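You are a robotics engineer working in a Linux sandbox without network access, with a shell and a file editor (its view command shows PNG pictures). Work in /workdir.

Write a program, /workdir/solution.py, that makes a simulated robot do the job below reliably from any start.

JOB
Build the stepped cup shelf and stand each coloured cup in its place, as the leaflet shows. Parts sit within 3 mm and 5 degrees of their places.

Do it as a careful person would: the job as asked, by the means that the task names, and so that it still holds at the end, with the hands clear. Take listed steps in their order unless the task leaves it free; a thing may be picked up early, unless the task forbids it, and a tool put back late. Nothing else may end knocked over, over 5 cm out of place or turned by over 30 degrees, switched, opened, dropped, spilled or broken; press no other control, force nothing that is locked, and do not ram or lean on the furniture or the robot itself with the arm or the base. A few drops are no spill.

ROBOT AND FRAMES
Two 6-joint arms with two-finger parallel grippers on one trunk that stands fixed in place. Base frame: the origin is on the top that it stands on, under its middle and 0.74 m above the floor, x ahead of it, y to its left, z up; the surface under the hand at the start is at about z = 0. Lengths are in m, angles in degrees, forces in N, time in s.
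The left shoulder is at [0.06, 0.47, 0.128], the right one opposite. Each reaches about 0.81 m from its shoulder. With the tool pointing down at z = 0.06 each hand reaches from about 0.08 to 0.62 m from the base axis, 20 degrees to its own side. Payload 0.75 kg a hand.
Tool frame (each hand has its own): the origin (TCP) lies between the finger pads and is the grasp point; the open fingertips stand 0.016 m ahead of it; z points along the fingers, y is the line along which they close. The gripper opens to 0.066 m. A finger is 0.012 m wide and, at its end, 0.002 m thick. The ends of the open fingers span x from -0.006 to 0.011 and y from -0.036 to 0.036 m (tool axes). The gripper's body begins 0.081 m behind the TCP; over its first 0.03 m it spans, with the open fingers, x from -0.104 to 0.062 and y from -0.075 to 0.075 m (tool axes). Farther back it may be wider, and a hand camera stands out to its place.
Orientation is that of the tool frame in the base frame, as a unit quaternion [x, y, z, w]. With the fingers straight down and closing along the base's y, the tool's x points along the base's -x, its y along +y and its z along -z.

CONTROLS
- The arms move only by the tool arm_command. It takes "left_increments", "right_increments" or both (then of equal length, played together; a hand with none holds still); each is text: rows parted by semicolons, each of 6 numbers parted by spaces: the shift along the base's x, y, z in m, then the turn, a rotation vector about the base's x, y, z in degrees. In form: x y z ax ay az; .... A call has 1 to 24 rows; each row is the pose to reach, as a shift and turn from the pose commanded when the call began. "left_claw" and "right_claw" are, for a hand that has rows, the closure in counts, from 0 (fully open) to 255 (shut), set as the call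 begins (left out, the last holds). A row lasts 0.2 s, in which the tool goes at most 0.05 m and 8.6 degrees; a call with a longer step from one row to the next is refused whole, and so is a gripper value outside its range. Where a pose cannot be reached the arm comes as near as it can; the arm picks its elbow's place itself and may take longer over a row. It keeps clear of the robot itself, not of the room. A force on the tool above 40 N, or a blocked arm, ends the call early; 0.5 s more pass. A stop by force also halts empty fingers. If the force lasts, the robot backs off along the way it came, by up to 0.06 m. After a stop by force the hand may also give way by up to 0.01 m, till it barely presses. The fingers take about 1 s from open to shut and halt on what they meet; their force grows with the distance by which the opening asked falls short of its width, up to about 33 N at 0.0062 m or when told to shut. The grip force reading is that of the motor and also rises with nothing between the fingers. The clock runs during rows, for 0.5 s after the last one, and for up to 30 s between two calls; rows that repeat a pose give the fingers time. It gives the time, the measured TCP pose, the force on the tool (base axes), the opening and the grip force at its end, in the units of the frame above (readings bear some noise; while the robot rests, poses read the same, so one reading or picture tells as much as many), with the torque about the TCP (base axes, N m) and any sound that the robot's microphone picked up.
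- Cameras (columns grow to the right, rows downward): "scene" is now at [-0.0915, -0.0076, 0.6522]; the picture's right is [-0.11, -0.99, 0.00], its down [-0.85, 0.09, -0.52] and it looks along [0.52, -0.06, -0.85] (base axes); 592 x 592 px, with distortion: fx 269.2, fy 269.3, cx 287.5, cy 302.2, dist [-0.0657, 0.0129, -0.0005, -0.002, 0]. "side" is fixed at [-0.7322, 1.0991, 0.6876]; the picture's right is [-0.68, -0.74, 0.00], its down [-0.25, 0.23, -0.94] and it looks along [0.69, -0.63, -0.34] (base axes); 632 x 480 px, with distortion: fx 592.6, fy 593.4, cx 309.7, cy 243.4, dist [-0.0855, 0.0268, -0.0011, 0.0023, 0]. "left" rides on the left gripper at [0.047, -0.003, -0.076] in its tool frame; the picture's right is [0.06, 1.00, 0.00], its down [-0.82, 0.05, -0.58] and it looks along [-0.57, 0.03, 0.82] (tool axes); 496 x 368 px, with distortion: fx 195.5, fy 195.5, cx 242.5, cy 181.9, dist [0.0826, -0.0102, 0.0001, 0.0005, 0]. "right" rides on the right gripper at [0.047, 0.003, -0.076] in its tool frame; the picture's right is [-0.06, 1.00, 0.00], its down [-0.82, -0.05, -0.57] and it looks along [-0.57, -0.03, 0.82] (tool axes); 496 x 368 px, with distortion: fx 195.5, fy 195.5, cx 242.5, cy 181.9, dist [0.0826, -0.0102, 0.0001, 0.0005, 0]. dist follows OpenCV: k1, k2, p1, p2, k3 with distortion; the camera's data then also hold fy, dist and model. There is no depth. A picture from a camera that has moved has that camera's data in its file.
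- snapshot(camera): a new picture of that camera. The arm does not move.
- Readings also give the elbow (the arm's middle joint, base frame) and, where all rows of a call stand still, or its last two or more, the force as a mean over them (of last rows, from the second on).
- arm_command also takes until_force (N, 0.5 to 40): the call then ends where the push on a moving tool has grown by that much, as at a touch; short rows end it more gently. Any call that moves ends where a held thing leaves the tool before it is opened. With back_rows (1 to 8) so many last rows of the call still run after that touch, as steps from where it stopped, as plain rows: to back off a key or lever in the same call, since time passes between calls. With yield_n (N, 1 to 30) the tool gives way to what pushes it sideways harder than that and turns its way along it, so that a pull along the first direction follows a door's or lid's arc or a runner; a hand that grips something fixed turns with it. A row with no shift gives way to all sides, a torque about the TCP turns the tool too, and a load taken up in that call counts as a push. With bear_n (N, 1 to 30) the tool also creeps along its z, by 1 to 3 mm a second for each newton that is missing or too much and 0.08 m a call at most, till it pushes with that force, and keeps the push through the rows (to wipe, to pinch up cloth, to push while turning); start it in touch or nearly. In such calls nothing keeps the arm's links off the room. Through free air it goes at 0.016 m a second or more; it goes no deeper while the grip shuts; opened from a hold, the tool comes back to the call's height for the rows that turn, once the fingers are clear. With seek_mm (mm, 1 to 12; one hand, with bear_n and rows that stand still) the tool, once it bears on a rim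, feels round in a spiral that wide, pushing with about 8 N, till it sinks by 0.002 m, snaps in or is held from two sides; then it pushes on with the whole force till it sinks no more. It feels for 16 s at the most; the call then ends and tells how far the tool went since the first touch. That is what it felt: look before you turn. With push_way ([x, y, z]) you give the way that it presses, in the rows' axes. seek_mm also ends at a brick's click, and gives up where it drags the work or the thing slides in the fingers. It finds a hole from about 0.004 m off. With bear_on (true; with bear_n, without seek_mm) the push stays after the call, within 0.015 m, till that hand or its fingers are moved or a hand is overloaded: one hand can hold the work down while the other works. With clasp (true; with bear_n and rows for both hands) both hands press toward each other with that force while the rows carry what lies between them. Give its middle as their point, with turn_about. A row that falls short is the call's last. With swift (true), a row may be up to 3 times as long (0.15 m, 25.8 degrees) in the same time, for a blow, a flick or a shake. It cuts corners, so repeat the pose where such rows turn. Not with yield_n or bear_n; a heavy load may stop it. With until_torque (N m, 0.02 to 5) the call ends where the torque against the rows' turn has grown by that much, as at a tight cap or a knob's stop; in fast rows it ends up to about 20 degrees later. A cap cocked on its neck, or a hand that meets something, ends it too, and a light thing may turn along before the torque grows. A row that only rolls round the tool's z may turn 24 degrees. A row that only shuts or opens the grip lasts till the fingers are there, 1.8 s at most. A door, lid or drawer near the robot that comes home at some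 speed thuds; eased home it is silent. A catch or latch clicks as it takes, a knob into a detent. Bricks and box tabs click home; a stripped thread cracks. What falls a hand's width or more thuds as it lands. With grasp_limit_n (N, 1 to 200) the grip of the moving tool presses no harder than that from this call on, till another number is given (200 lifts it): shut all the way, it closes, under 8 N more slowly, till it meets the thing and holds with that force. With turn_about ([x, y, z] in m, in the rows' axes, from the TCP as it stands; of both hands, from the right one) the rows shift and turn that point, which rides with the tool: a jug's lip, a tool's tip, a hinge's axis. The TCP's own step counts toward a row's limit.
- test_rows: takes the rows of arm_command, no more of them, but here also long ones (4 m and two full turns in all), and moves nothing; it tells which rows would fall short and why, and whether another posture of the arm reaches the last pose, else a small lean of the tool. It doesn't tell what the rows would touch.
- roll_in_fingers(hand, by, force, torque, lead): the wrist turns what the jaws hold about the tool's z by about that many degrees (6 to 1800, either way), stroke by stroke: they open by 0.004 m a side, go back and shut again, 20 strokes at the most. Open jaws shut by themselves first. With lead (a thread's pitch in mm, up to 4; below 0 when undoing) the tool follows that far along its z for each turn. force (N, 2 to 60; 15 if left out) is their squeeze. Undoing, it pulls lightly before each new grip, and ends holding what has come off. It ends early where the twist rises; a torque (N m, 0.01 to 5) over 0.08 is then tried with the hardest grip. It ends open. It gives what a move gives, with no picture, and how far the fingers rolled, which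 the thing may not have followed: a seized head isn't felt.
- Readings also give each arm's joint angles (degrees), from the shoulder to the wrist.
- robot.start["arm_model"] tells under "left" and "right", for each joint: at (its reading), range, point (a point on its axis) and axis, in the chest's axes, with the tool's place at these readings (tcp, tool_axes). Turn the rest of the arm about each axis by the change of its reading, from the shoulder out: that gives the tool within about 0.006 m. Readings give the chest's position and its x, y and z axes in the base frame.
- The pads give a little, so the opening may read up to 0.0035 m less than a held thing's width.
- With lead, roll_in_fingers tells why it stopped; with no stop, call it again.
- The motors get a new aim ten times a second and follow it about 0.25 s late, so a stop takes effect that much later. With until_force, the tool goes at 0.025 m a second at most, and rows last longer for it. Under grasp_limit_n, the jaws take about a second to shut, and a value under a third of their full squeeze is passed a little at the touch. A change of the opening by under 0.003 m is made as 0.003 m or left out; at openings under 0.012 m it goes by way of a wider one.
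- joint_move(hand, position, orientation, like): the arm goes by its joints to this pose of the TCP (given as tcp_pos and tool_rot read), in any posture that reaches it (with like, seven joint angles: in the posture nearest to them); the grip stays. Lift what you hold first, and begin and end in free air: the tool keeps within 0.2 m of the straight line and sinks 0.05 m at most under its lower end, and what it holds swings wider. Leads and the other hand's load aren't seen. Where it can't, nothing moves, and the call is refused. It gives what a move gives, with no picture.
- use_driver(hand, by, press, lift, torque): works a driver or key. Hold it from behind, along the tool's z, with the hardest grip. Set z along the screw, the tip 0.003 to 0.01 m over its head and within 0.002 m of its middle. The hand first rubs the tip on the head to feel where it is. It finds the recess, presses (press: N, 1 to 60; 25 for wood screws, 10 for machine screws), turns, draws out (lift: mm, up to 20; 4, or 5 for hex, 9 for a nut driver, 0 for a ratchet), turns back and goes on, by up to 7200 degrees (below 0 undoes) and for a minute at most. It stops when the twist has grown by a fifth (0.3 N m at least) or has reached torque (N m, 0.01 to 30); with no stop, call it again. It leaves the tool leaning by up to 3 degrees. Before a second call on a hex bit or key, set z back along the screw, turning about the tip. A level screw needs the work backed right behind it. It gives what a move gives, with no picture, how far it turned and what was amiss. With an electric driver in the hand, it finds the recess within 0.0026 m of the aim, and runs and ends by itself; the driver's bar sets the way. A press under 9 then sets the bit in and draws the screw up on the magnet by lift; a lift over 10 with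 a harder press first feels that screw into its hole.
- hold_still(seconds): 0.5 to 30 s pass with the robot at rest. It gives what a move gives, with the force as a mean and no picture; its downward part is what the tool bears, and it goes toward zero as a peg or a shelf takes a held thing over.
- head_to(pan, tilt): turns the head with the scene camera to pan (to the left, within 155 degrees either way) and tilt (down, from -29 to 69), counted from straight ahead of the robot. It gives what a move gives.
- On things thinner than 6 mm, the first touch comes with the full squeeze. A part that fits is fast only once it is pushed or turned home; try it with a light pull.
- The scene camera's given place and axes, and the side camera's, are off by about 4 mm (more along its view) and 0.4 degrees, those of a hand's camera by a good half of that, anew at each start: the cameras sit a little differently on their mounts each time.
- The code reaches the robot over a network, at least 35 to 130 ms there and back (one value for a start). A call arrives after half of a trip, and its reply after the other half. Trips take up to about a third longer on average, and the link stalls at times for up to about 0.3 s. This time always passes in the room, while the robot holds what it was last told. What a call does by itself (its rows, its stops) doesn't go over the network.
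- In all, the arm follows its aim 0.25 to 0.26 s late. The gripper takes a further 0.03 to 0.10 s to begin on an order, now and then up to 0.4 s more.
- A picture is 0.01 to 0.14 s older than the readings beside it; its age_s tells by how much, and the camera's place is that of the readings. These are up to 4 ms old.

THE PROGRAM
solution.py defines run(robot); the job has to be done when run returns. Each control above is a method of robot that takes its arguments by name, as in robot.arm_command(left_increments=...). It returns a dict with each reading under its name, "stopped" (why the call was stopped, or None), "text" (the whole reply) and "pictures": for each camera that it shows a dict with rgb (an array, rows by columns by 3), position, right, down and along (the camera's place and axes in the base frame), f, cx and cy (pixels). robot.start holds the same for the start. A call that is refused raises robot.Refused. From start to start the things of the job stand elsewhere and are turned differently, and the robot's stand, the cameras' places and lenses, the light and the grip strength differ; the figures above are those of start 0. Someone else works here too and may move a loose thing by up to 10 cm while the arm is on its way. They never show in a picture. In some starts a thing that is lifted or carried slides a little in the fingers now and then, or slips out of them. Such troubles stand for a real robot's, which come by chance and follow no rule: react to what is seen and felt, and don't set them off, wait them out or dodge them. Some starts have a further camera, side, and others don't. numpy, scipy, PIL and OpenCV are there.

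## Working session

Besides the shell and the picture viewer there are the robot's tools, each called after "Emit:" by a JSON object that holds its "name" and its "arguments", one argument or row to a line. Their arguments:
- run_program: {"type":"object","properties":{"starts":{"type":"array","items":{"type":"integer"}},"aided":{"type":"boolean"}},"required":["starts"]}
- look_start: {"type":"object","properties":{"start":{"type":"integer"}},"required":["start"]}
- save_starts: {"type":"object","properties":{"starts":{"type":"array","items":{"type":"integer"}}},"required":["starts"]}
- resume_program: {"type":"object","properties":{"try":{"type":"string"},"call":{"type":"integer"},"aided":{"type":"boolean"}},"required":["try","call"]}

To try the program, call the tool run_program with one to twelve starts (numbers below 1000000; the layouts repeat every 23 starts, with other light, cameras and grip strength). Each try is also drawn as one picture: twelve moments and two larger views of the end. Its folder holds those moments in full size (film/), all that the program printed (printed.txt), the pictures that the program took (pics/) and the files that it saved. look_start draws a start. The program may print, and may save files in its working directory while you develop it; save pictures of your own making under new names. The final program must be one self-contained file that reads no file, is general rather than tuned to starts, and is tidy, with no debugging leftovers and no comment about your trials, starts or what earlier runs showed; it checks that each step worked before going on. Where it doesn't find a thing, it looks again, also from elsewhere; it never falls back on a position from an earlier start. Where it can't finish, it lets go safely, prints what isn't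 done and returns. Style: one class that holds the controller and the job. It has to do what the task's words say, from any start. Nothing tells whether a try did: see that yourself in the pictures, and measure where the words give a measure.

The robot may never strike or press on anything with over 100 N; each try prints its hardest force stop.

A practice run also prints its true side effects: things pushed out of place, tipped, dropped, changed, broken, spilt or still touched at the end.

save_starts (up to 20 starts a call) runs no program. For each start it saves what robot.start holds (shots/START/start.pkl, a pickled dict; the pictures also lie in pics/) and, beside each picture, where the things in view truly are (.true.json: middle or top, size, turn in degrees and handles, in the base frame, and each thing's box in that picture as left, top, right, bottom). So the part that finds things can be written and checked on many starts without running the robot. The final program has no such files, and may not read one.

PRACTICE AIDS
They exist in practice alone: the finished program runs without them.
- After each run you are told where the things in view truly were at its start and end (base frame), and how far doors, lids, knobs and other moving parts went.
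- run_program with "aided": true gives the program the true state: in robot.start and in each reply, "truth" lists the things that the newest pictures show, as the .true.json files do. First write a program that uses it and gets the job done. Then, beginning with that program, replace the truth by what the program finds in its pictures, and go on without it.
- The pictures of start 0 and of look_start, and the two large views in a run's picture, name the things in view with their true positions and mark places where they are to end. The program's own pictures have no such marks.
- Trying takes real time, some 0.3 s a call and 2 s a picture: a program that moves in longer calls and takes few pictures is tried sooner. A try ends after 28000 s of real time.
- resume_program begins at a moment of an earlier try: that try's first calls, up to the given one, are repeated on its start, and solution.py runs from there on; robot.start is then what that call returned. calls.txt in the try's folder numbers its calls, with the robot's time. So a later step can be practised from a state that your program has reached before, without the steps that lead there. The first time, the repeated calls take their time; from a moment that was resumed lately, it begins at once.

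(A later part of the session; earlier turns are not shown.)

View /workdir/v/m.png

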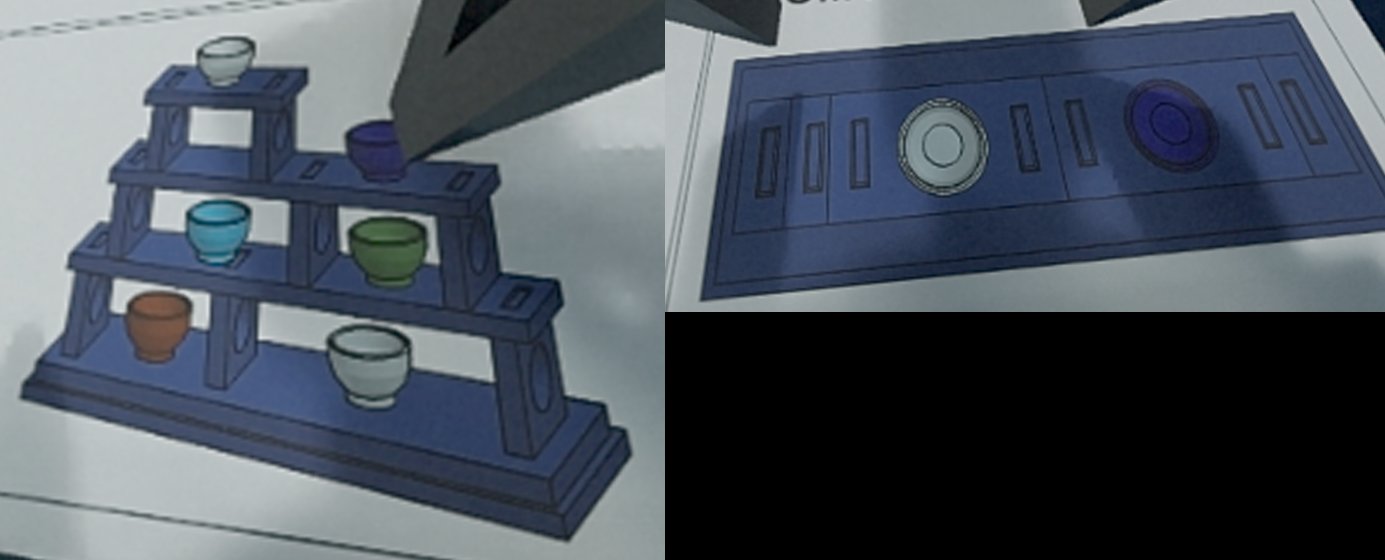

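Emit:
{"name": "run_program", "arguments": {
  "starts": [147,148,149,150,151,152,153,154,155,156,157,176]
}}

```text
start 147: the program ran to its end; ended at 1169 s after 575 calls; force stops 0; side effects: none; picture: runs/032_start147/film.png
truly, at the start (base frame, m): shelf plinth middle [0.297, -0.039, 0.012], turned -107.0 degrees; shelf upright middle [0.347, 0.315, 0.044], turned -90.0 degrees; shelf upright middle [0.347, 0.265, 0.044], turned -90.0 degrees; shelf upright middle [0.346, 0.215, 0.044], turned -90.0 degrees; glazed cup middle [0.569, 0.311, 0.015], turned -163.0 degrees; glazed cup middle [0.442, 0.085, 0.015], turned -147.0 degrees; long shelf board middle [0.364, -0.39, 0.018], turned -1.0 degrees; shelf upright middle [0.346, 0.165, 0.044], turned -90.0 degrees; shelf upright middle [0.435, 0.314, 0.044], turned -90.0 degrees; shelf upright middle [0.435, 0.264, 0.044], turned -90.0 degrees; glazed cup middle [0.06, 0.274, 0.015], turned 152.0 degrees; glazed cup middle [0.177, 0.29, 0.015], turned 64.0 degrees; medium shelf board middle [0.42, -0.533, 0.016], turned -29.0 degrees; shelf upright middle [0.434, 0.214, 0.044], turned -90.0 degrees; shelf upright middle [0.434, 0.164, 0.044], turned -90.0 degrees; glazed cup middle [0.252, 0.232, 0.015], turned -172.0 degrees
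truly, at the end (base frame, m): shelf plinth middle [0.21, 0.029, 0.012], turned -87.0 degrees; shelf upright middle [0.216, -0.081, 0.12], turned 93.0 degrees; shelf upright middle [0.205, 0.138, 0.12], turned 93.0 degrees; shelf upright middle [0.209, 0.058, 0.052], turned 93.0 degrees; glazed cup middle [0.206, 0.109, 0.039], turned 137.0 degrees; glazed cup middle [0.213, -0.023, 0.039], turned -175.0 degrees; long shelf board middle [0.21, 0.028, 0.086], turned -87.0 degrees; shelf upright middle [0.204, 0.16, 0.052], turned 93.0 degrees; shelf upright middle [0.21, 0.037, 0.188], turned 93.0 degrees; shelf upright middle [0.206, 0.117, 0.188], turned 93.0 degrees; glazed cup middle [0.208, 0.073, 0.107], turned 168.0 degrees; glazed cup middle [0.214, -0.036, 0.107], turned 6.0 degrees; medium shelf board middle [0.21, 0.029, 0.154], turned -87.0 degrees; shelf upright middle [0.211, 0.008, 0.12], turned -87.0 degrees; shelf upright middle [0.217, -0.103, 0.052], turned -87.0 degrees; glazed cup middle [0.213, -0.036, 0.175], turned 70.0 degrees
The shelf is built, with the cups in their places.

start 148: the program ran to its end; ended at 1198 s after 540 calls; force stops 0; side effects: none; picture: runs/032_start148/film.png
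truly, at the start (base frame, m): shelf plinth middle [0.348, -0.148, 0.012], turned -88.0 degrees; shelf upright middle [0.337, 0.287, 0.044], turned -91.0 degrees; shelf upright middle [0.337, 0.237, 0.044], turned -91.0 degrees; shelf upright middle [0.336, 0.187, 0.044], turned -91.0 degrees; glazed cup middle [0.579, 0.299, 0.015], turned -179.0 degrees; glazed cup middle [0.189, 0.089, 0.015], turned 101.0 degrees; long shelf board middle [0.355, -0.475, 0.018], turned 0.0 degrees; shelf upright middle [0.336, 0.137, 0.044], turned -91.0 degrees; shelf upright middle [0.425, 0.286, 0.044], turned -91.0 degrees; shelf upright middle [0.425, 0.236, 0.044], turned -91.0 degrees; glazed cup middle [0.145, -0.157, 0.015], turned -55.0 degrees; glazed cup middle [0.23, -0.134, 0.015], turned -120.0 degrees; medium shelf board middle [0.263, -0.65, 0.006], turned 125.0 degrees; shelf upright middle [0.424, 0.186, 0.044], turned -91.0 degrees; shelf upright middle [0.424, 0.136, 0.044], turned -91.0 degrees; glazed cup middle [0.461, -0.072, 0.015], turned 23.0 degrees
truly, at the end (base frame, m): shelf plinth middle [0.203, 0.026, 0.012], turned -89.0 degrees; shelf upright middle [0.206, -0.084, 0.12], turned 91.0 degrees; shelf upright middle [0.202, 0.136, 0.12], turned 91.0 degrees; shelf upright middle [0.203, 0.056, 0.052], turned 91.0 degrees; glazed cup middle [0.202, 0.107, 0.039], turned 122.0 degrees; glazed cup middle [0.204, -0.025, 0.039], turned 131.0 degrees; long shelf board middle [0.204, 0.026, 0.086], turned -89.0 degrees; shelf upright middle [0.201, 0.158, 0.052], turned 91.0 degrees; shelf upright middle [0.204, 0.033, 0.188], turned 91.0 degrees; shelf upright middle [0.203, 0.113, 0.188], turned 91.0 degrees; glazed cup middle [0.204, 0.07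, 0.107], turned -145.0 degrees; glazed cup middle [0.205, -0.04, 0.107], turned 137.0 degrees; medium shelf board middle [0.204, 0.026, 0.154], turned -89.0 degrees; shelf upright middle [0.204, 0.006, 0.12], turned -89.0 degrees; shelf upright middle [0.205, -0.106, 0.052], turned -89.0 degrees; glazed cup middle [0.205, -0.04, 0.175], turned 83.0 degrees
The shelf is built, with the cups in their places.

start 149: the program ran to its end; ended at 1183 s after 527 calls; force stops 0; side effects: none; picture: runs/032_start149/film.png
truly, at the start (base frame, m): shelf plinth middle [0.169, -0.058, 0.012], turned 92.0 degrees; shelf upright middle [0.326, 0.28, 0.044], turned -94.0 degrees; shelf upright middle [0.323, 0.231, 0.044], turned -94.0 degrees; shelf upright middle [0.319, 0.181, 0.044], turned -94.0 degrees; glazed cup middle [0.39, 0.452, 0.015], turned -125.0 degrees; glazed cup middle [0.036, 0.087, 0.015], turned 152.0 degrees; long shelf board middle [0.378, -0.38, 0.018], turned 4.0 degrees; shelf upright middle [0.315, 0.131, 0.044], turned -94.0 degrees; shelf upright middle [0.414, 0.274, 0.044], turned -94.0 degrees; shelf upright middle [0.41, 0.224, 0.044], turned -94.0 degrees; glazed cup middle [0.194, 0.232, 0.015], turned 79.0 degrees; glazed cup middle [0.226, 0.151, 0.015], turned -93.0 degrees; medium shelf board middle [0.414, -0.197, 0.014], turned 77.0 degrees; shelf upright middle [0.407, 0.174, 0.044], turned -94.0 degrees; shelf upright middle [0.403, 0.124, 0.044], turned -94.0 degrees; glazed cup middle [0.292, 0.387, 0.015], turned 174.0 degrees
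truly, at the end (base frame, m): shelf plinth middle [0.159, 0.052, 0.012], turned 90.0 degrees; shelf upright middle [0.159, 0.162, 0.12], turned -90.0 degrees; shelf upright middle [0.158, 0.184, 0.052], turned -90.0 degrees; shelf upright middle [0.159, 0.022, 0.052], turned -90.0 degrees; glazed cup middle [0.158, -0.03, 0.039], turned 175.0 degrees; glazed cup middle [0.158, 0.004, 0.243], turned 47.0 degrees; long shelf board middle [0.159, 0.052, 0.086], turned 90.0 degrees; shelf upright middle [0.16, -0.08, 0.052], turned -90.0 degrees; shelf upright middle [0.159, 0.043, 0.188], turned 90.0 degrees; shelf upright middle [0.16, -0.037, 0.188], turned -90.0 degrees; glazed cup middle [0.159, 0.008, 0.107], turned 50.0 degrees; glazed cup middle [0.159, 0.116, 0.107], turned -154.0 degrees; medium shelf board middle [0.159, 0.051, 0.154], turned 90.0 degrees; shelf upright middle [0.159, 0.072, 0.12], turned -90.0 degrees; shelf upright middle [0.16, -0.058, 0.12], turned -90.0 degrees; glazed cup middle [0.159, 0.117, 0.175], turned 112.0 degrees
The shelf is built, with the cups in their places.

start 150: the program ran to its end; ended at 1105 s after 598 calls; force stops 0; side effects: none; picture: runs/032_start150/film.png
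truly, at the start (base frame, m): shelf plinth middle [0.187, -0.196, 0.012], turned 87.0 degrees; shelf upright middle [0.432, 0.226, 0.044], turned -88.0 degrees; shelf upright middle [0.434, 0.176, 0.044], turned -88.0 degrees; shelf upright middle [0.436, 0.126, 0.044], turned -88.0 degrees; glazed cup middle [0.382, -0.184, 0.015], turned 115.0 degrees; glazed cup middle [0.311, 0.348, 0.015], turned -97.0 degrees; long shelf board middle [0.335, -0.431, 0.018], turned -3.0 degrees; shelf upright middle [0.438, 0.076, 0.044], turned -88.0 degrees; shelf upright middle [0.52, 0.229, 0.044], turned -88.0 degrees; shelf upright middle [0.522, 0.179, 0.044], turned -88.0 degrees; glazed cup middle [0.159, 0.151, 0.015], turned -4.0 degrees; glazed cup middle [0.344, 0.002, 0.015], turned 158.0 degrees; medium shelf board middle [0.217, -0.615, 0.006], turned -4.0 degrees; shelf upright middle [0.524, 0.129, 0.044], turned -88.0 degrees; shelf upright middle [0.525, 0.079, 0.044], turned -88.0 degrees; glazed cup middle [0.264, 0.194, 0.015], turned 21.0 degrees
truly, at the end (base frame, m): shelf plinth middle [0.176, 0.049, 0.012], turned 90.0 degrees; shelf upright middle [0.175, -0.062, 0.12], turned 90.0 degrees; shelf upright middle [0.177, 0.18, 0.052], turned 90.0 degrees; shelf upright middle [0.176, 0.018, 0.052], turned 90.0 degrees; glazed cup middle [0.175, -0.033, 0.039], turned -171.0 degrees; glazed cup middle [0.176, 0.0, 0.243], turned 128.0 degrees; long shelf board middle [0.176, 0.048, 0.086], turned 90.0 degrees; shelf upright middle [0.175, -0.084, 0.052], turned -90.0 degrees; shelf upright middle [0.176, 0.04, 0.188], turned -90.0 degrees; shelf upright middle [0.176, 0.158, 0.12], turned -90.0 degrees; glazed cup middle [0.176, 0.003, 0.107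], turned -15.0 degrees; glazed cup middle [0.176, 0.112, 0.107], turned 156.0 degrees; medium shelf board middle [0.176, 0.048, 0.154], turned 90.0 degrees; shelf upright middle [0.176, 0.068, 0.12], turned -90.0 degrees; shelf upright middle [0.176, -0.04, 0.188], turned -90.0 degrees; glazed cup middle [0.177, 0.114, 0.175], turned 18.0 degrees
The shelf is built, with the cups in their places.

start 151: the program ran to its end; ended at 126 s after 38 calls; force stops 0; side effects: none; picture: runs/032_start151/film.png
truly, at the start (base frame, m): shelf plinth middle [0.236, -0.097, 0.012], turned -2.0 degrees; shelf upright middle [0.336, 0.411, 0.044], turned -111.0 degrees; shelf upright middle [0.318, 0.364, 0.044], turned -111.0 degrees; shelf upright middle [0.3, 0.317, 0.044], turned -111.0 degrees; glazed cup middle [0.512, 0.298, 0.015], turned -130.0 degrees; glazed cup middle [0.038, 0.086, 0.015], turned 178.0 degrees; long shelf board middle [0.338, -0.31, 0.018], turned 1.0 degrees; shelf upright middle [0.282, 0.271, 0.044], turned -111.0 degrees; shelf upright middle [0.418, 0.379, 0.044], turned -111.0 degrees; shelf upright middle [0.4, 0.332, 0.044], turned -111.0 degrees; glazed cup middle [0.301, 0.141, 0.015], turned 8.0 degrees; glazed cup middle [0.193, 0.039, 0.015], turned 174.0 degrees; medium shelf board middle [0.452, -0.488, 0.006], turned -102.0 degrees; shelf upright middle [0.382, 0.286, 0.044], turned -111.0 degrees; shelf upright middle [0.364, 0.239, 0.044], turned -111.0 degrees; glazed cup middle [0.043, 0.252, 0.015], turned 179.0 degrees
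truly, at the end (base frame, m): shelf plinth middle [0.236, -0.097, 0.012], turned -2.0 degrees; shelf upright middle [0.336, 0.411, 0.044], turned -111.0 degrees; shelf upright middle [0.318, 0.364, 0.044], turned -111.0 degrees; shelf upright middle [0.3, 0.317, 0.044], turned -111.0 degrees; glazed cup middle [0.512, 0.298, 0.015], turned -130.0 degrees; glazed cup middle [0.038, 0.086, 0.015], turned 178.0 degrees; long shelf board middle [0.338, -0.31, 0.018], turned 1.0 degrees; shelf upright middle [0.282, 0.271, 0.044], turned -111.0 degrees; shelf upright middle [0.418, 0.379, 0.044], turned -111.0 degrees; shelf upright middle [0.4, 0.332, 0.044], turned -111.0 degrees; glazed cup middle [0.301, 0.141, 0.015], turned 8.0 degrees; glazed cup middle [0.193, 0.039, 0.015], turned 174.0 degrees; medium shelf board middle [0.452, -0.488, 0.006], turned -102.0 degrees; shelf upright middle [0.382, 0.286, 0.044], turned -111.0 degrees; shelf upright middle [0.364, 0.239, 0.044], turned -111.0 degrees; glazed cup middle [0.043, 0.252, 0.015], turned 179.0 degrees
Cannot go on: cannot find: white.
Steps not done: 1 (upright), 2 (upright), 3 (upright), 4 (white), 5 (blue), 6 (long), 7 (upright), 8 (upright), 9 (upright), 10 (green), 11 (yellow), 12 (medium), 13 (upright), 14 (upright), 15 (red), 16 (short), 17 (white)

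start 152: the program ran to its end; ended at 1301 s after 635 calls; force stops 0; side effects: none; picture: runs/032_start152/film.png
truly, at the start (base frame, m): shelf plinth middle [0.344, 0.023, 0.012], turned -91.0 degrees; shelf upright middle [0.36, 0.374, 0.044], turned -90.0 degrees; shelf upright middle [0.36, 0.324, 0.044], turned -90.0 degrees; shelf upright middle [0.36, 0.274, 0.044], turned -90.0 degrees; glazed cup middle [0.094, 0.293, 0.015], turned -80.0 degrees; glazed cup middle [0.256, 0.221, 0.015], turned -6.0 degrees; long shelf board middle [0.306, -0.223, 0.018], turned -11.0 degrees; shelf upright middle [0.36, 0.224, 0.044], turned -90.0 degrees; shelf upright middle [0.448, 0.373, 0.044], turned -90.0 degrees; shelf upright middle [0.448, 0.323, 0.044], turned -90.0 degrees; glazed cup middle [0.242, 0.464, 0.015], turned 1.0 degrees; glazed cup middle [0.455, 0.074, 0.015], turned -15.0 degrees; medium shelf board middle [0.381, -0.482, 0.006], turned -83.0 degrees; shelf upright middle [0.448, 0.273, 0.044], turned -90.0 degrees; shelf upright middle [0.448, 0.223, 0.044], turned -90.0 degrees; glazed cup middle [0.073, 0.207, 0.015], turned 99.0 degrees
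truly, at the end (base frame, m): shelf plinth middle [0.222, 0.008, 0.012], turned -102.0 degrees; shelf upright middle [0.24, 0.094, 0.188], turned 79.0 degrees; shelf upright middle [0.244, 0.115, 0.12], turned -101.0 degrees; shelf upright middle [0.228, 0.037, 0.052], turned -101.0 degrees; glazed cup middle [0.238, 0.087, 0.039], turned -64.0 degrees; glazed cup middle [0.212, -0.041, 0.039], turned -36.0 degrees; long shelf board middle [0.223, 0.008, 0.086], turned -101.0 degrees; shelf upright middle [0.249, 0.137, 0.052], turned -102.0 degrees; shelf upright middle [0.224, 0.015, 0.188], turned 79.0 degrees; shelf upright middle [0.201, -0.1, 0.12], turned 78.0 degrees; glazed cup middle [0.232, 0.052, 0.107], turned -70.0 degrees; glazed cup middle [0.209, -0.057, 0.107], turned -86.0 degrees; medium shelf board middle [0.223, 0.007, 0.154], turned -101.0 degrees; shelf upright middle [0.219, -0.012, 0.12], turned 78.0 degrees; shelf upright middle [0.196, -0.122, 0.052], turned -101.0 degrees; glazed cup middle [0.209, -0.056, 0.175], turned 26.0 degrees
The shelf is built, with the cups in their places.

start 153: the program ran to its end; ended at 1626 s after 766 calls; force stops 0; side effects: none; picture: runs/032_start153/film.png
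truly, at the start (base frame, m): shelf plinth middle [0.302, 0.041, 0.012], turned 94.0 degrees; shelf upright middle [0.363, 0.438, 0.044], turned -82.0 degrees; shelf upright middle [0.37, 0.389, 0.044], turned -82.0 degrees; shelf upright middle [0.377, 0.339, 0.044], turned -82.0 degrees; glazed cup middle [0.187, 0.292, 0.015], turned -126.0 degrees; glazed cup middle [0.103, 0.303, 0.015], turned 111.0 degrees; long shelf board middle [0.447, -0.272, 0.015], turned -178.0 degrees; shelf upright middle [0.384, 0.29, 0.044], turned -82.0 degrees; shelf upright middle [0.451, 0.45, 0.044], turned -82.0 degrees; shelf upright middle [0.457, 0.401, 0.044], turned -82.0 degrees; glazed cup middle [0.186, -0.041, 0.015], turned -11.0 degrees; glazed cup middle [0.162, 0.031, 0.015], turned -17.0 degrees; medium shelf board middle [0.349, -0.349, 0.018], turned -3.0 degrees; shelf upright middle [0.464, 0.351, 0.044], turned -82.0 degrees; shelf upright middle [0.471, 0.302, 0.044], turned -82.0 degrees; glazed cup middle [0.118, 0.123, 0.015], turned 69.0 degrees
truly, at the end (base frame, m): shelf plinth middle [0.206, 0.05, 0.012], turned 89.0 degrees; shelf upright middle [0.208, 0.161, 0.12], turned -91.0 degrees; shelf upright middle [0.204, -0.06, 0.12], turned 89.0 degrees; shelf upright middle [0.206, 0.02, 0.052], turned -91.0 degrees; glazed cup middle [0.205, -0.03, 0.039], turned -142.0 degrees; glazed cup middle [0.207, 0.102, 0.039], turned 125.0 degrees; long shelf board middle [0.206, 0.051, 0.086], turned 89.0 degrees; shelf upright middle [0.204, -0.082, 0.052], turned 89.0 degrees; shelf upright middle [0.206, 0.042, 0.188], turned 89.0 degrees; shelf upright middle [0.205, -0.038, 0.188], turned 89.0 degrees; glazed cup middle [0.205, 0.006, 0.107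], turned -43.0 degrees; glazed cup middle [0.207, 0.115, 0.107], turned -45.0 degrees; medium shelf board middle [0.206, 0.05, 0.154], turned 89.0 degrees; shelf upright middle [0.206, 0.071, 0.12], turned 89.0 degrees; shelf upright middle [0.208, 0.182, 0.052], turned -91.0 degrees; glazed cup middle [0.207, 0.115, 0.175], turned 110.0 degrees
The shelf is built, with the cups in their places.

start 154: the program ran to its end; ended at 1132 s after 638 calls; force stops 0; side effects: none; picture: runs/032_start154/film.png
truly, at the start (base frame, m): shelf plinth middle [0.22, 0.026, 0.012], turned 103.0 degrees; shelf upright middle [0.419, 0.355, 0.044], turned -84.0 degrees; shelf upright middle [0.425, 0.306, 0.044], turned -84.0 degrees; shelf upright middle [0.43, 0.256, 0.044], turned -84.0 degrees; glazed cup middle [0.45, -0.026, 0.015], turned 44.0 degrees; glazed cup middle [0.305, 0.273, 0.015], turned 155.0 degrees; long shelf board middle [0.257, -0.309, 0.018], turned -5.0 degrees; shelf upright middle [0.436, 0.206, 0.044], turned -84.0 degrees; shelf upright middle [0.507, 0.365, 0.044], turned -84.0 degrees; shelf upright middle [0.512, 0.316, 0.044], turned -84.0 degrees; glazed cup middle [0.204, 0.388, 0.015], turned -66.0 degrees; glazed cup middle [0.35, 0.101, 0.015], turned -13.0 degrees; medium shelf board middle [0.395, -0.544, 0.006], turned 155.0 degrees; shelf upright middle [0.518, 0.266, 0.044], turned -84.0 degrees; shelf upright middle [0.523, 0.216, 0.044], turned -84.0 degrees; glazed cup middle [0.199, 0.271, 0.015], turned -80.0 degrees
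truly, at the end (base frame, m): shelf plinth middle [0.201, 0.044, 0.012], turned 90.0 degrees; shelf upright middle [0.2, 0.064, 0.12], turned -90.0 degrees; shelf upright middle [0.201, 0.176, 0.052], turned -90.0 degrees; shelf upright middle [0.201, 0.014, 0.052], turned -90.0 degrees; glazed cup middle [0.2, -0.037, 0.039], turned 75.0 degrees; glazed cup middle [0.201, 0.095, 0.039], turned 109.0 degrees; long shelf board middle [0.2, 0.044, 0.086], turned 90.0 degrees; shelf upright middle [0.2, -0.088, 0.052], turned -90.0 degrees; shelf upright middle [0.199, 0.035, 0.188], turned -90.0 degrees; shelf upright middle [0.199, -0.044, 0.188], turned -90.0 degrees; glazed cup middle [0.2, -0.001, 0.107], turned -113.0 degrees; glazed cup middle [0.2, 0.109, 0.107], turned -28.0 degrees; medium shelf board middle [0.2, 0.044, 0.154], turned 90.0 degrees; shelf upright middle [0.2, 0.153, 0.12], turned -90.0 degrees; shelf upright middle [0.2, -0.066, 0.12], turned -90.0 degrees; glazed cup middle [0.199, 0.109, 0.175], turned -96.0 degrees
The shelf is built, with the cups in their places.

start 155: the program ran to its end; ended at 1202 s after 581 calls; force stops 0; side effects: none; picture: runs/032_start155/film.png
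truly, at the start (base frame, m): shelf plinth middle [0.292, 0.042, 0.012], turned -86.0 degrees; shelf upright middle [0.411, 0.436, 0.044], turned -94.0 degrees; shelf upright middle [0.408, 0.386, 0.044], turned -94.0 degrees; shelf upright middle [0.405, 0.336, 0.044], turned -94.0 degrees; glazed cup middle [0.158, 0.131, 0.015], turned -165.0 degrees; glazed cup middle [0.371, 0.529, 0.015], turned -140.0 degrees; long shelf board middle [0.366, -0.266, 0.018], turned 12.0 degrees; shelf upright middle [0.402, 0.286, 0.044], turned -94.0 degrees; shelf upright middle [0.499, 0.43, 0.044], turned -94.0 degrees; shelf upright middle [0.496, 0.381, 0.044], turned -94.0 degrees; glazed cup middle [0.197, 0.359, 0.015], turned -169.0 degrees; glazed cup middle [0.304, 0.334, 0.015], turned 31.0 degrees; medium shelf board middle [0.349, -0.412, 0.016], turned -139.0 degrees; shelf upright middle [0.493, 0.331, 0.044], turned -94.0 degrees; shelf upright middle [0.489, 0.281, 0.044], turned -94.0 degrees; glazed cup middle [0.222, 0.283, 0.015], turned 31.0 degrees
truly, at the end (base frame, m): shelf plinth middle [0.205, 0.029, 0.012], turned -92.0 degrees; shelf upright middle [0.209, 0.117, 0.188], turned -91.0 degrees; shelf upright middle [0.209, 0.139, 0.12], turned -92.0 degrees; shelf upright middle [0.206, 0.059, 0.052], turned -92.0 degrees; glazed cup middle [0.207, 0.11, 0.039], turned 178.0 degrees; glazed cup middle [0.208, 0.077, 0.243], turned 145.0 degrees; long shelf board middle [0.206, 0.029, 0.086], turned -92.0 degrees; shelf upright middle [0.209, 0.161, 0.052], turned -92.0 degrees; shelf upright middle [0.207, 0.036, 0.188], turned 88.0 degrees; shelf upright middle [0.203, -0.081, 0.12], turned 88.0 degrees; glazed cup middle [0.207, 0.073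, 0.107], turned 159.0 degrees; glazed cup middle [0.204, -0.036, 0.107], turned -15.0 degrees; medium shelf board middle [0.206, 0.029, 0.154], turned -92.0 degrees; shelf upright middle [0.205, 0.009, 0.12], turned -92.0 degrees; shelf upright middle [0.202, -0.103, 0.052], turned -92.0 degrees; glazed cup middle [0.205, -0.037, 0.175], turned -86.0 degrees
The shelf is built, with the cups in their places.

start 156: the program ran to its end; ended at 1216 s after 589 calls; force stops 0; side effects: none; picture: runs/032_start156/film.png
truly, at the start (base frame, m): shelf plinth middle [0.245, -0.153, 0.012], turned 3.0 degrees; shelf upright middle [0.401, 0.324, 0.044], turned -89.0 degrees; shelf upright middle [0.402, 0.274, 0.044], turned -89.0 degrees; shelf upright middle [0.403, 0.224, 0.044], turned -89.0 degrees; glazed cup middle [0.27, 0.442, 0.015], turned 124.0 degrees; glazed cup middle [0.188, 0.09, 0.015], turned 133.0 degrees; long shelf board middle [0.365, -0.408, 0.018], turned 2.0 degrees; shelf upright middle [0.404, 0.174, 0.044], turned -89.0 degrees; shelf upright middle [0.489, 0.326, 0.044], turned -89.0 degrees; shelf upright middle [0.49, 0.276, 0.044], turned -89.0 degrees; glazed cup middle [0.281, 0.069, 0.015], turned -30.0 degrees; glazed cup middle [0.345, -0.036, 0.015], turned -116.0 degrees; medium shelf board middle [0.314, -0.518, 0.017], turned -6.0 degrees; shelf upright middle [0.491, 0.226, 0.044], turned -89.0 degrees; shelf upright middle [0.491, 0.176, 0.044], turned -89.0 degrees; glazed cup middle [0.446, 0.448, 0.015], turned -45.0 degrees
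truly, at the end (base frame, m): shelf plinth middle [0.168, 0.03, 0.012], turned -89.0 degrees; shelf upright middle [0.17, 0.01, 0.12], turned -89.0 degrees; shelf upright middle [0.172, -0.102, 0.052], turned -88.0 degrees; shelf upright middle [0.168, 0.06, 0.052], turned -88.0 degrees; glazed cup middle [0.167, 0.111, 0.039], turned 68.0 degrees; glazed cup middle [0.17, -0.02, 0.039], turned 143.0 degrees; long shelf board middle [0.169, 0.03, 0.086], turned -89.0 degrees; shelf upright middle [0.165, 0.162, 0.052], turned 91.0 degrees; shelf upright middle [0.169, 0.038, 0.188], turned -89.0 degrees; shelf upright middle [0.167, 0.118, 0.188], turned -89.0 degrees; glazed cup middle [0.168, 0.076, 0.107], turned -90.0 degrees; glazed cup middle [0.171, -0.034, 0.107], turned -150.0 degrees; medium shelf board middle [0.169, 0.03, 0.154], turned -89.0 degrees; shelf upright middle [0.172, -0.08, 0.12], turned -89.0 degrees; shelf upright middle [0.166, 0.14, 0.12], turned -88.0 degrees; glazed cup middle [0.171, -0.034, 0.175], turned -45.0 degrees
The shelf is built, with the cups in their places.

start 157: the program ran to its end; ended at 1377 s after 844 calls; force stops 0; side effects: none; picture: runs/032_start157/film.png
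truly, at the start (base frame, m): shelf plinth middle [0.33, -0.02, 0.012], turned 180.0 degrees; shelf upright middle [0.366, 0.435, 0.044], turned -91.0 degrees; shelf upright middle [0.365, 0.385, 0.044], turned -91.0 degrees; shelf upright middle [0.364, 0.335, 0.044], turned -91.0 degrees; glazed cup middle [0.624, 0.342, 0.015], turned -134.0 degrees; glazed cup middle [0.329, 0.544, 0.015], turned 66.0 degrees; long shelf board middle [0.251, -0.25, 0.018], turned 5.0 degrees; shelf upright middle [0.363, 0.285, 0.044], turned -91.0 degrees; shelf upright middle [0.454, 0.433, 0.044], turned -91.0 degrees; shelf upright middle [0.453, 0.383, 0.044], turned -91.0 degrees; glazed cup middle [0.421, 0.106, 0.015], turned 48.0 degrees; glazed cup middle [0.253, 0.093, 0.015], turned -39.0 degrees; medium shelf board middle [0.51, -0.409, 0.006], turned 180.0 degrees; shelf upright middle [0.452, 0.333, 0.044], turned -91.0 degrees; shelf upright middle [0.451, 0.283, 0.044], turned -91.0 degrees; glazed cup middle [0.216, 0.353, 0.015], turned 180.0 degrees
truly, at the end (base frame, m): shelf plinth middle [0.207, 0.052, 0.012], turned 90.0 degrees; shelf upright middle [0.208, -0.036, 0.188], turned 90.0 degrees; shelf upright middle [0.208, -0.058, 0.12], turned 90.0 degrees; shelf upright middle [0.207, 0.022, 0.052], turned 90.0 degrees; glazed cup middle [0.207, -0.029, 0.039], turned 166.0 degrees; glazed cup middle [0.207, 0.005, 0.243], turned 99.0 degrees; long shelf board middle [0.208, 0.052, 0.086], turned 90.0 degrees; shelf upright middle [0.207, -0.08, 0.052], turned 90.0 degrees; shelf upright middle [0.208, 0.044, 0.188], turned 90.0 degrees; shelf upright middle [0.208, 0.162, 0.12], turned 90.0 degrees; glazed cup middle [0.207, 0.007, 0.107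], turned 18.0 degrees; glazed cup middle [0.207, 0.117, 0.107], turned -38.0 degrees; medium shelf board middle [0.208, 0.052, 0.154], turned 90.0 degrees; shelf upright middle [0.208, 0.072, 0.12], turned 90.0 degrees; shelf upright middle [0.208, 0.184, 0.052], turned 90.0 degrees; glazed cup middle [0.209, 0.117, 0.175], turned 132.0 degrees
The shelf is built, with the cups in their places.

start 176: the program ran to its end; ended at 1468 s after 726 calls; force stops 0; side effects: none; picture: runs/032_start176/film.png
truly, at the start (base frame, m): shelf plinth middle [0.302, 0.041, 0.012], turned 94.0 degrees; shelf upright middle [0.363, 0.438, 0.044], turned -82.0 degrees; shelf upright middle [0.37, 0.389, 0.044], turned -82.0 degrees; shelf upright middle [0.377, 0.339, 0.044], turned -82.0 degrees; glazed cup middle [0.187, 0.292, 0.015], turned -126.0 degrees; glazed cup middle [0.103, 0.303, 0.015], turned 111.0 degrees; long shelf board middle [0.447, -0.272, 0.015], turned -178.0 degrees; shelf upright middle [0.384, 0.29, 0.044], turned -82.0 degrees; shelf upright middle [0.451, 0.45, 0.044], turned -82.0 degrees; shelf upright middle [0.457, 0.401, 0.044], turned -82.0 degrees; glazed cup middle [0.186, -0.041, 0.015], turned -11.0 degrees; glazed cup middle [0.162, 0.031, 0.015], turned -17.0 degrees; medium shelf board middle [0.349, -0.349, 0.018], turned -3.0 degrees; shelf upright middle [0.464, 0.351, 0.044], turned -82.0 degrees; shelf upright middle [0.471, 0.302, 0.044], turned -82.0 degrees; glazed cup middle [0.118, 0.123, 0.015], turned 69.0 degrees
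truly, at the end (base frame, m): shelf plinth middle [0.207, 0.051, 0.012], turned 89.0 degrees; shelf upright middle [0.21, 0.161, 0.12], turned -91.0 degrees; shelf upright middle [0.205, -0.059, 0.12], turned 89.0 degrees; shelf upright middle [0.206, 0.021, 0.052], turned 89.0 degrees; glazed cup middle [0.204, -0.03, 0.039], turned -143.0 degrees; glazed cup middle [0.207, 0.101, 0.039], turned 126.0 degrees; long shelf board middle [0.207, 0.051, 0.086], turned 89.0 degrees; shelf upright middle [0.204, -0.081, 0.052], turned 89.0 degrees; shelf upright middle [0.207, 0.043, 0.188], turned 89.0 degrees; shelf upright middle [0.205, -0.037, 0.188], turned 89.0 degrees; glazed cup middle [0.206, 0.006, 0.107], turned -11.0 degrees; glazed cup middle [0.209, 0.116, 0.107], turned -31.0 degrees; medium shelf board middle [0.208, 0.05, 0.154], turned 89.0 degrees; shelf upright middle [0.208, 0.071, 0.12], turned 89.0 degrees; shelf upright middle [0.21, 0.183, 0.052], turned -91.0 degrees; glazed cup middle [0.208, 0.115, 0.175], turned 116.0 degrees
The shelf is built, with the cups in their places.
```

```bash
cd /workdir && ls runs | tail -15 && ls runs/032_start151 runs/032_start151/pics && cat runs/032_start151/printed.txt && cat t56.py
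```

```text
031_start144
031_start145
031_start146
032_start147
032_start148
032_start149
032_start150
032_start151
032_start152
032_start153
032_start154
032_start155
032_start156
032_start157
032_start176
runs/032_start151:
calls.txt
film
film.png
pics
printed.txt
solution.py

runs/032_start151/pics:
000_left.json
000_left.png
000_right.json
000_right.png
000_scene.json
000_scene.png
000_side.json
000_side.png
008_scene.json
008_scene.png
011_left.json
011_left.png
015_right.json
015_right.png
020_left.json
020_left.png
027_right.json
027_right.png
034_left.json
034_left.png
041_right.json
041_right.png
046_left.json
046_left.png
051_right.json
051_right.png
Cannot go on: cannot find: white.
Steps not done: 1 (upright), 2 (upright), 3 (upright), 4 (white), 5 (blue), 6 (long), 7 (upright), 8 (upright), 9 (upright), 10 (green), 11 (yellow), 12 (medium), 13 (upright), 14 (upright), 15 (red), 16 (short), 17 (white)
from dev import *
import json
from PIL import Image
def pic(f):
    d=json.load(open(f[:-4]+'.json')); d['rgb']=np.array(Image.open(f).convert('RGB')); return d
def fresh(run):
    st=pickle.load(open('shots/0/start.pkl','rb'))
    B=ShelfBuilder(Record(start=st,Refused=KeyError,head_to=lambda **k:0))
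    for a in B.arms: a.joints=B.inverse(a,pose(280,a.shoulder[1,3]*48/47,300,ry=180))
    return B
if __name__=='__main__':
  for run in sys.argv[1:]:
    B=fresh(run)
    f=sorted(glob.glob(f'runs/{run}/pics/*_scene.png'))[1]
    v=B.mask_arms(B.make_view(pic(f))); B.overviews=lambda:[v]
    B.survey()
    print(run,[(p.kind,numbers(p.pose)[[0,1,2,5]].round()) for p in B.parts if p.kind in BOARDS])
```

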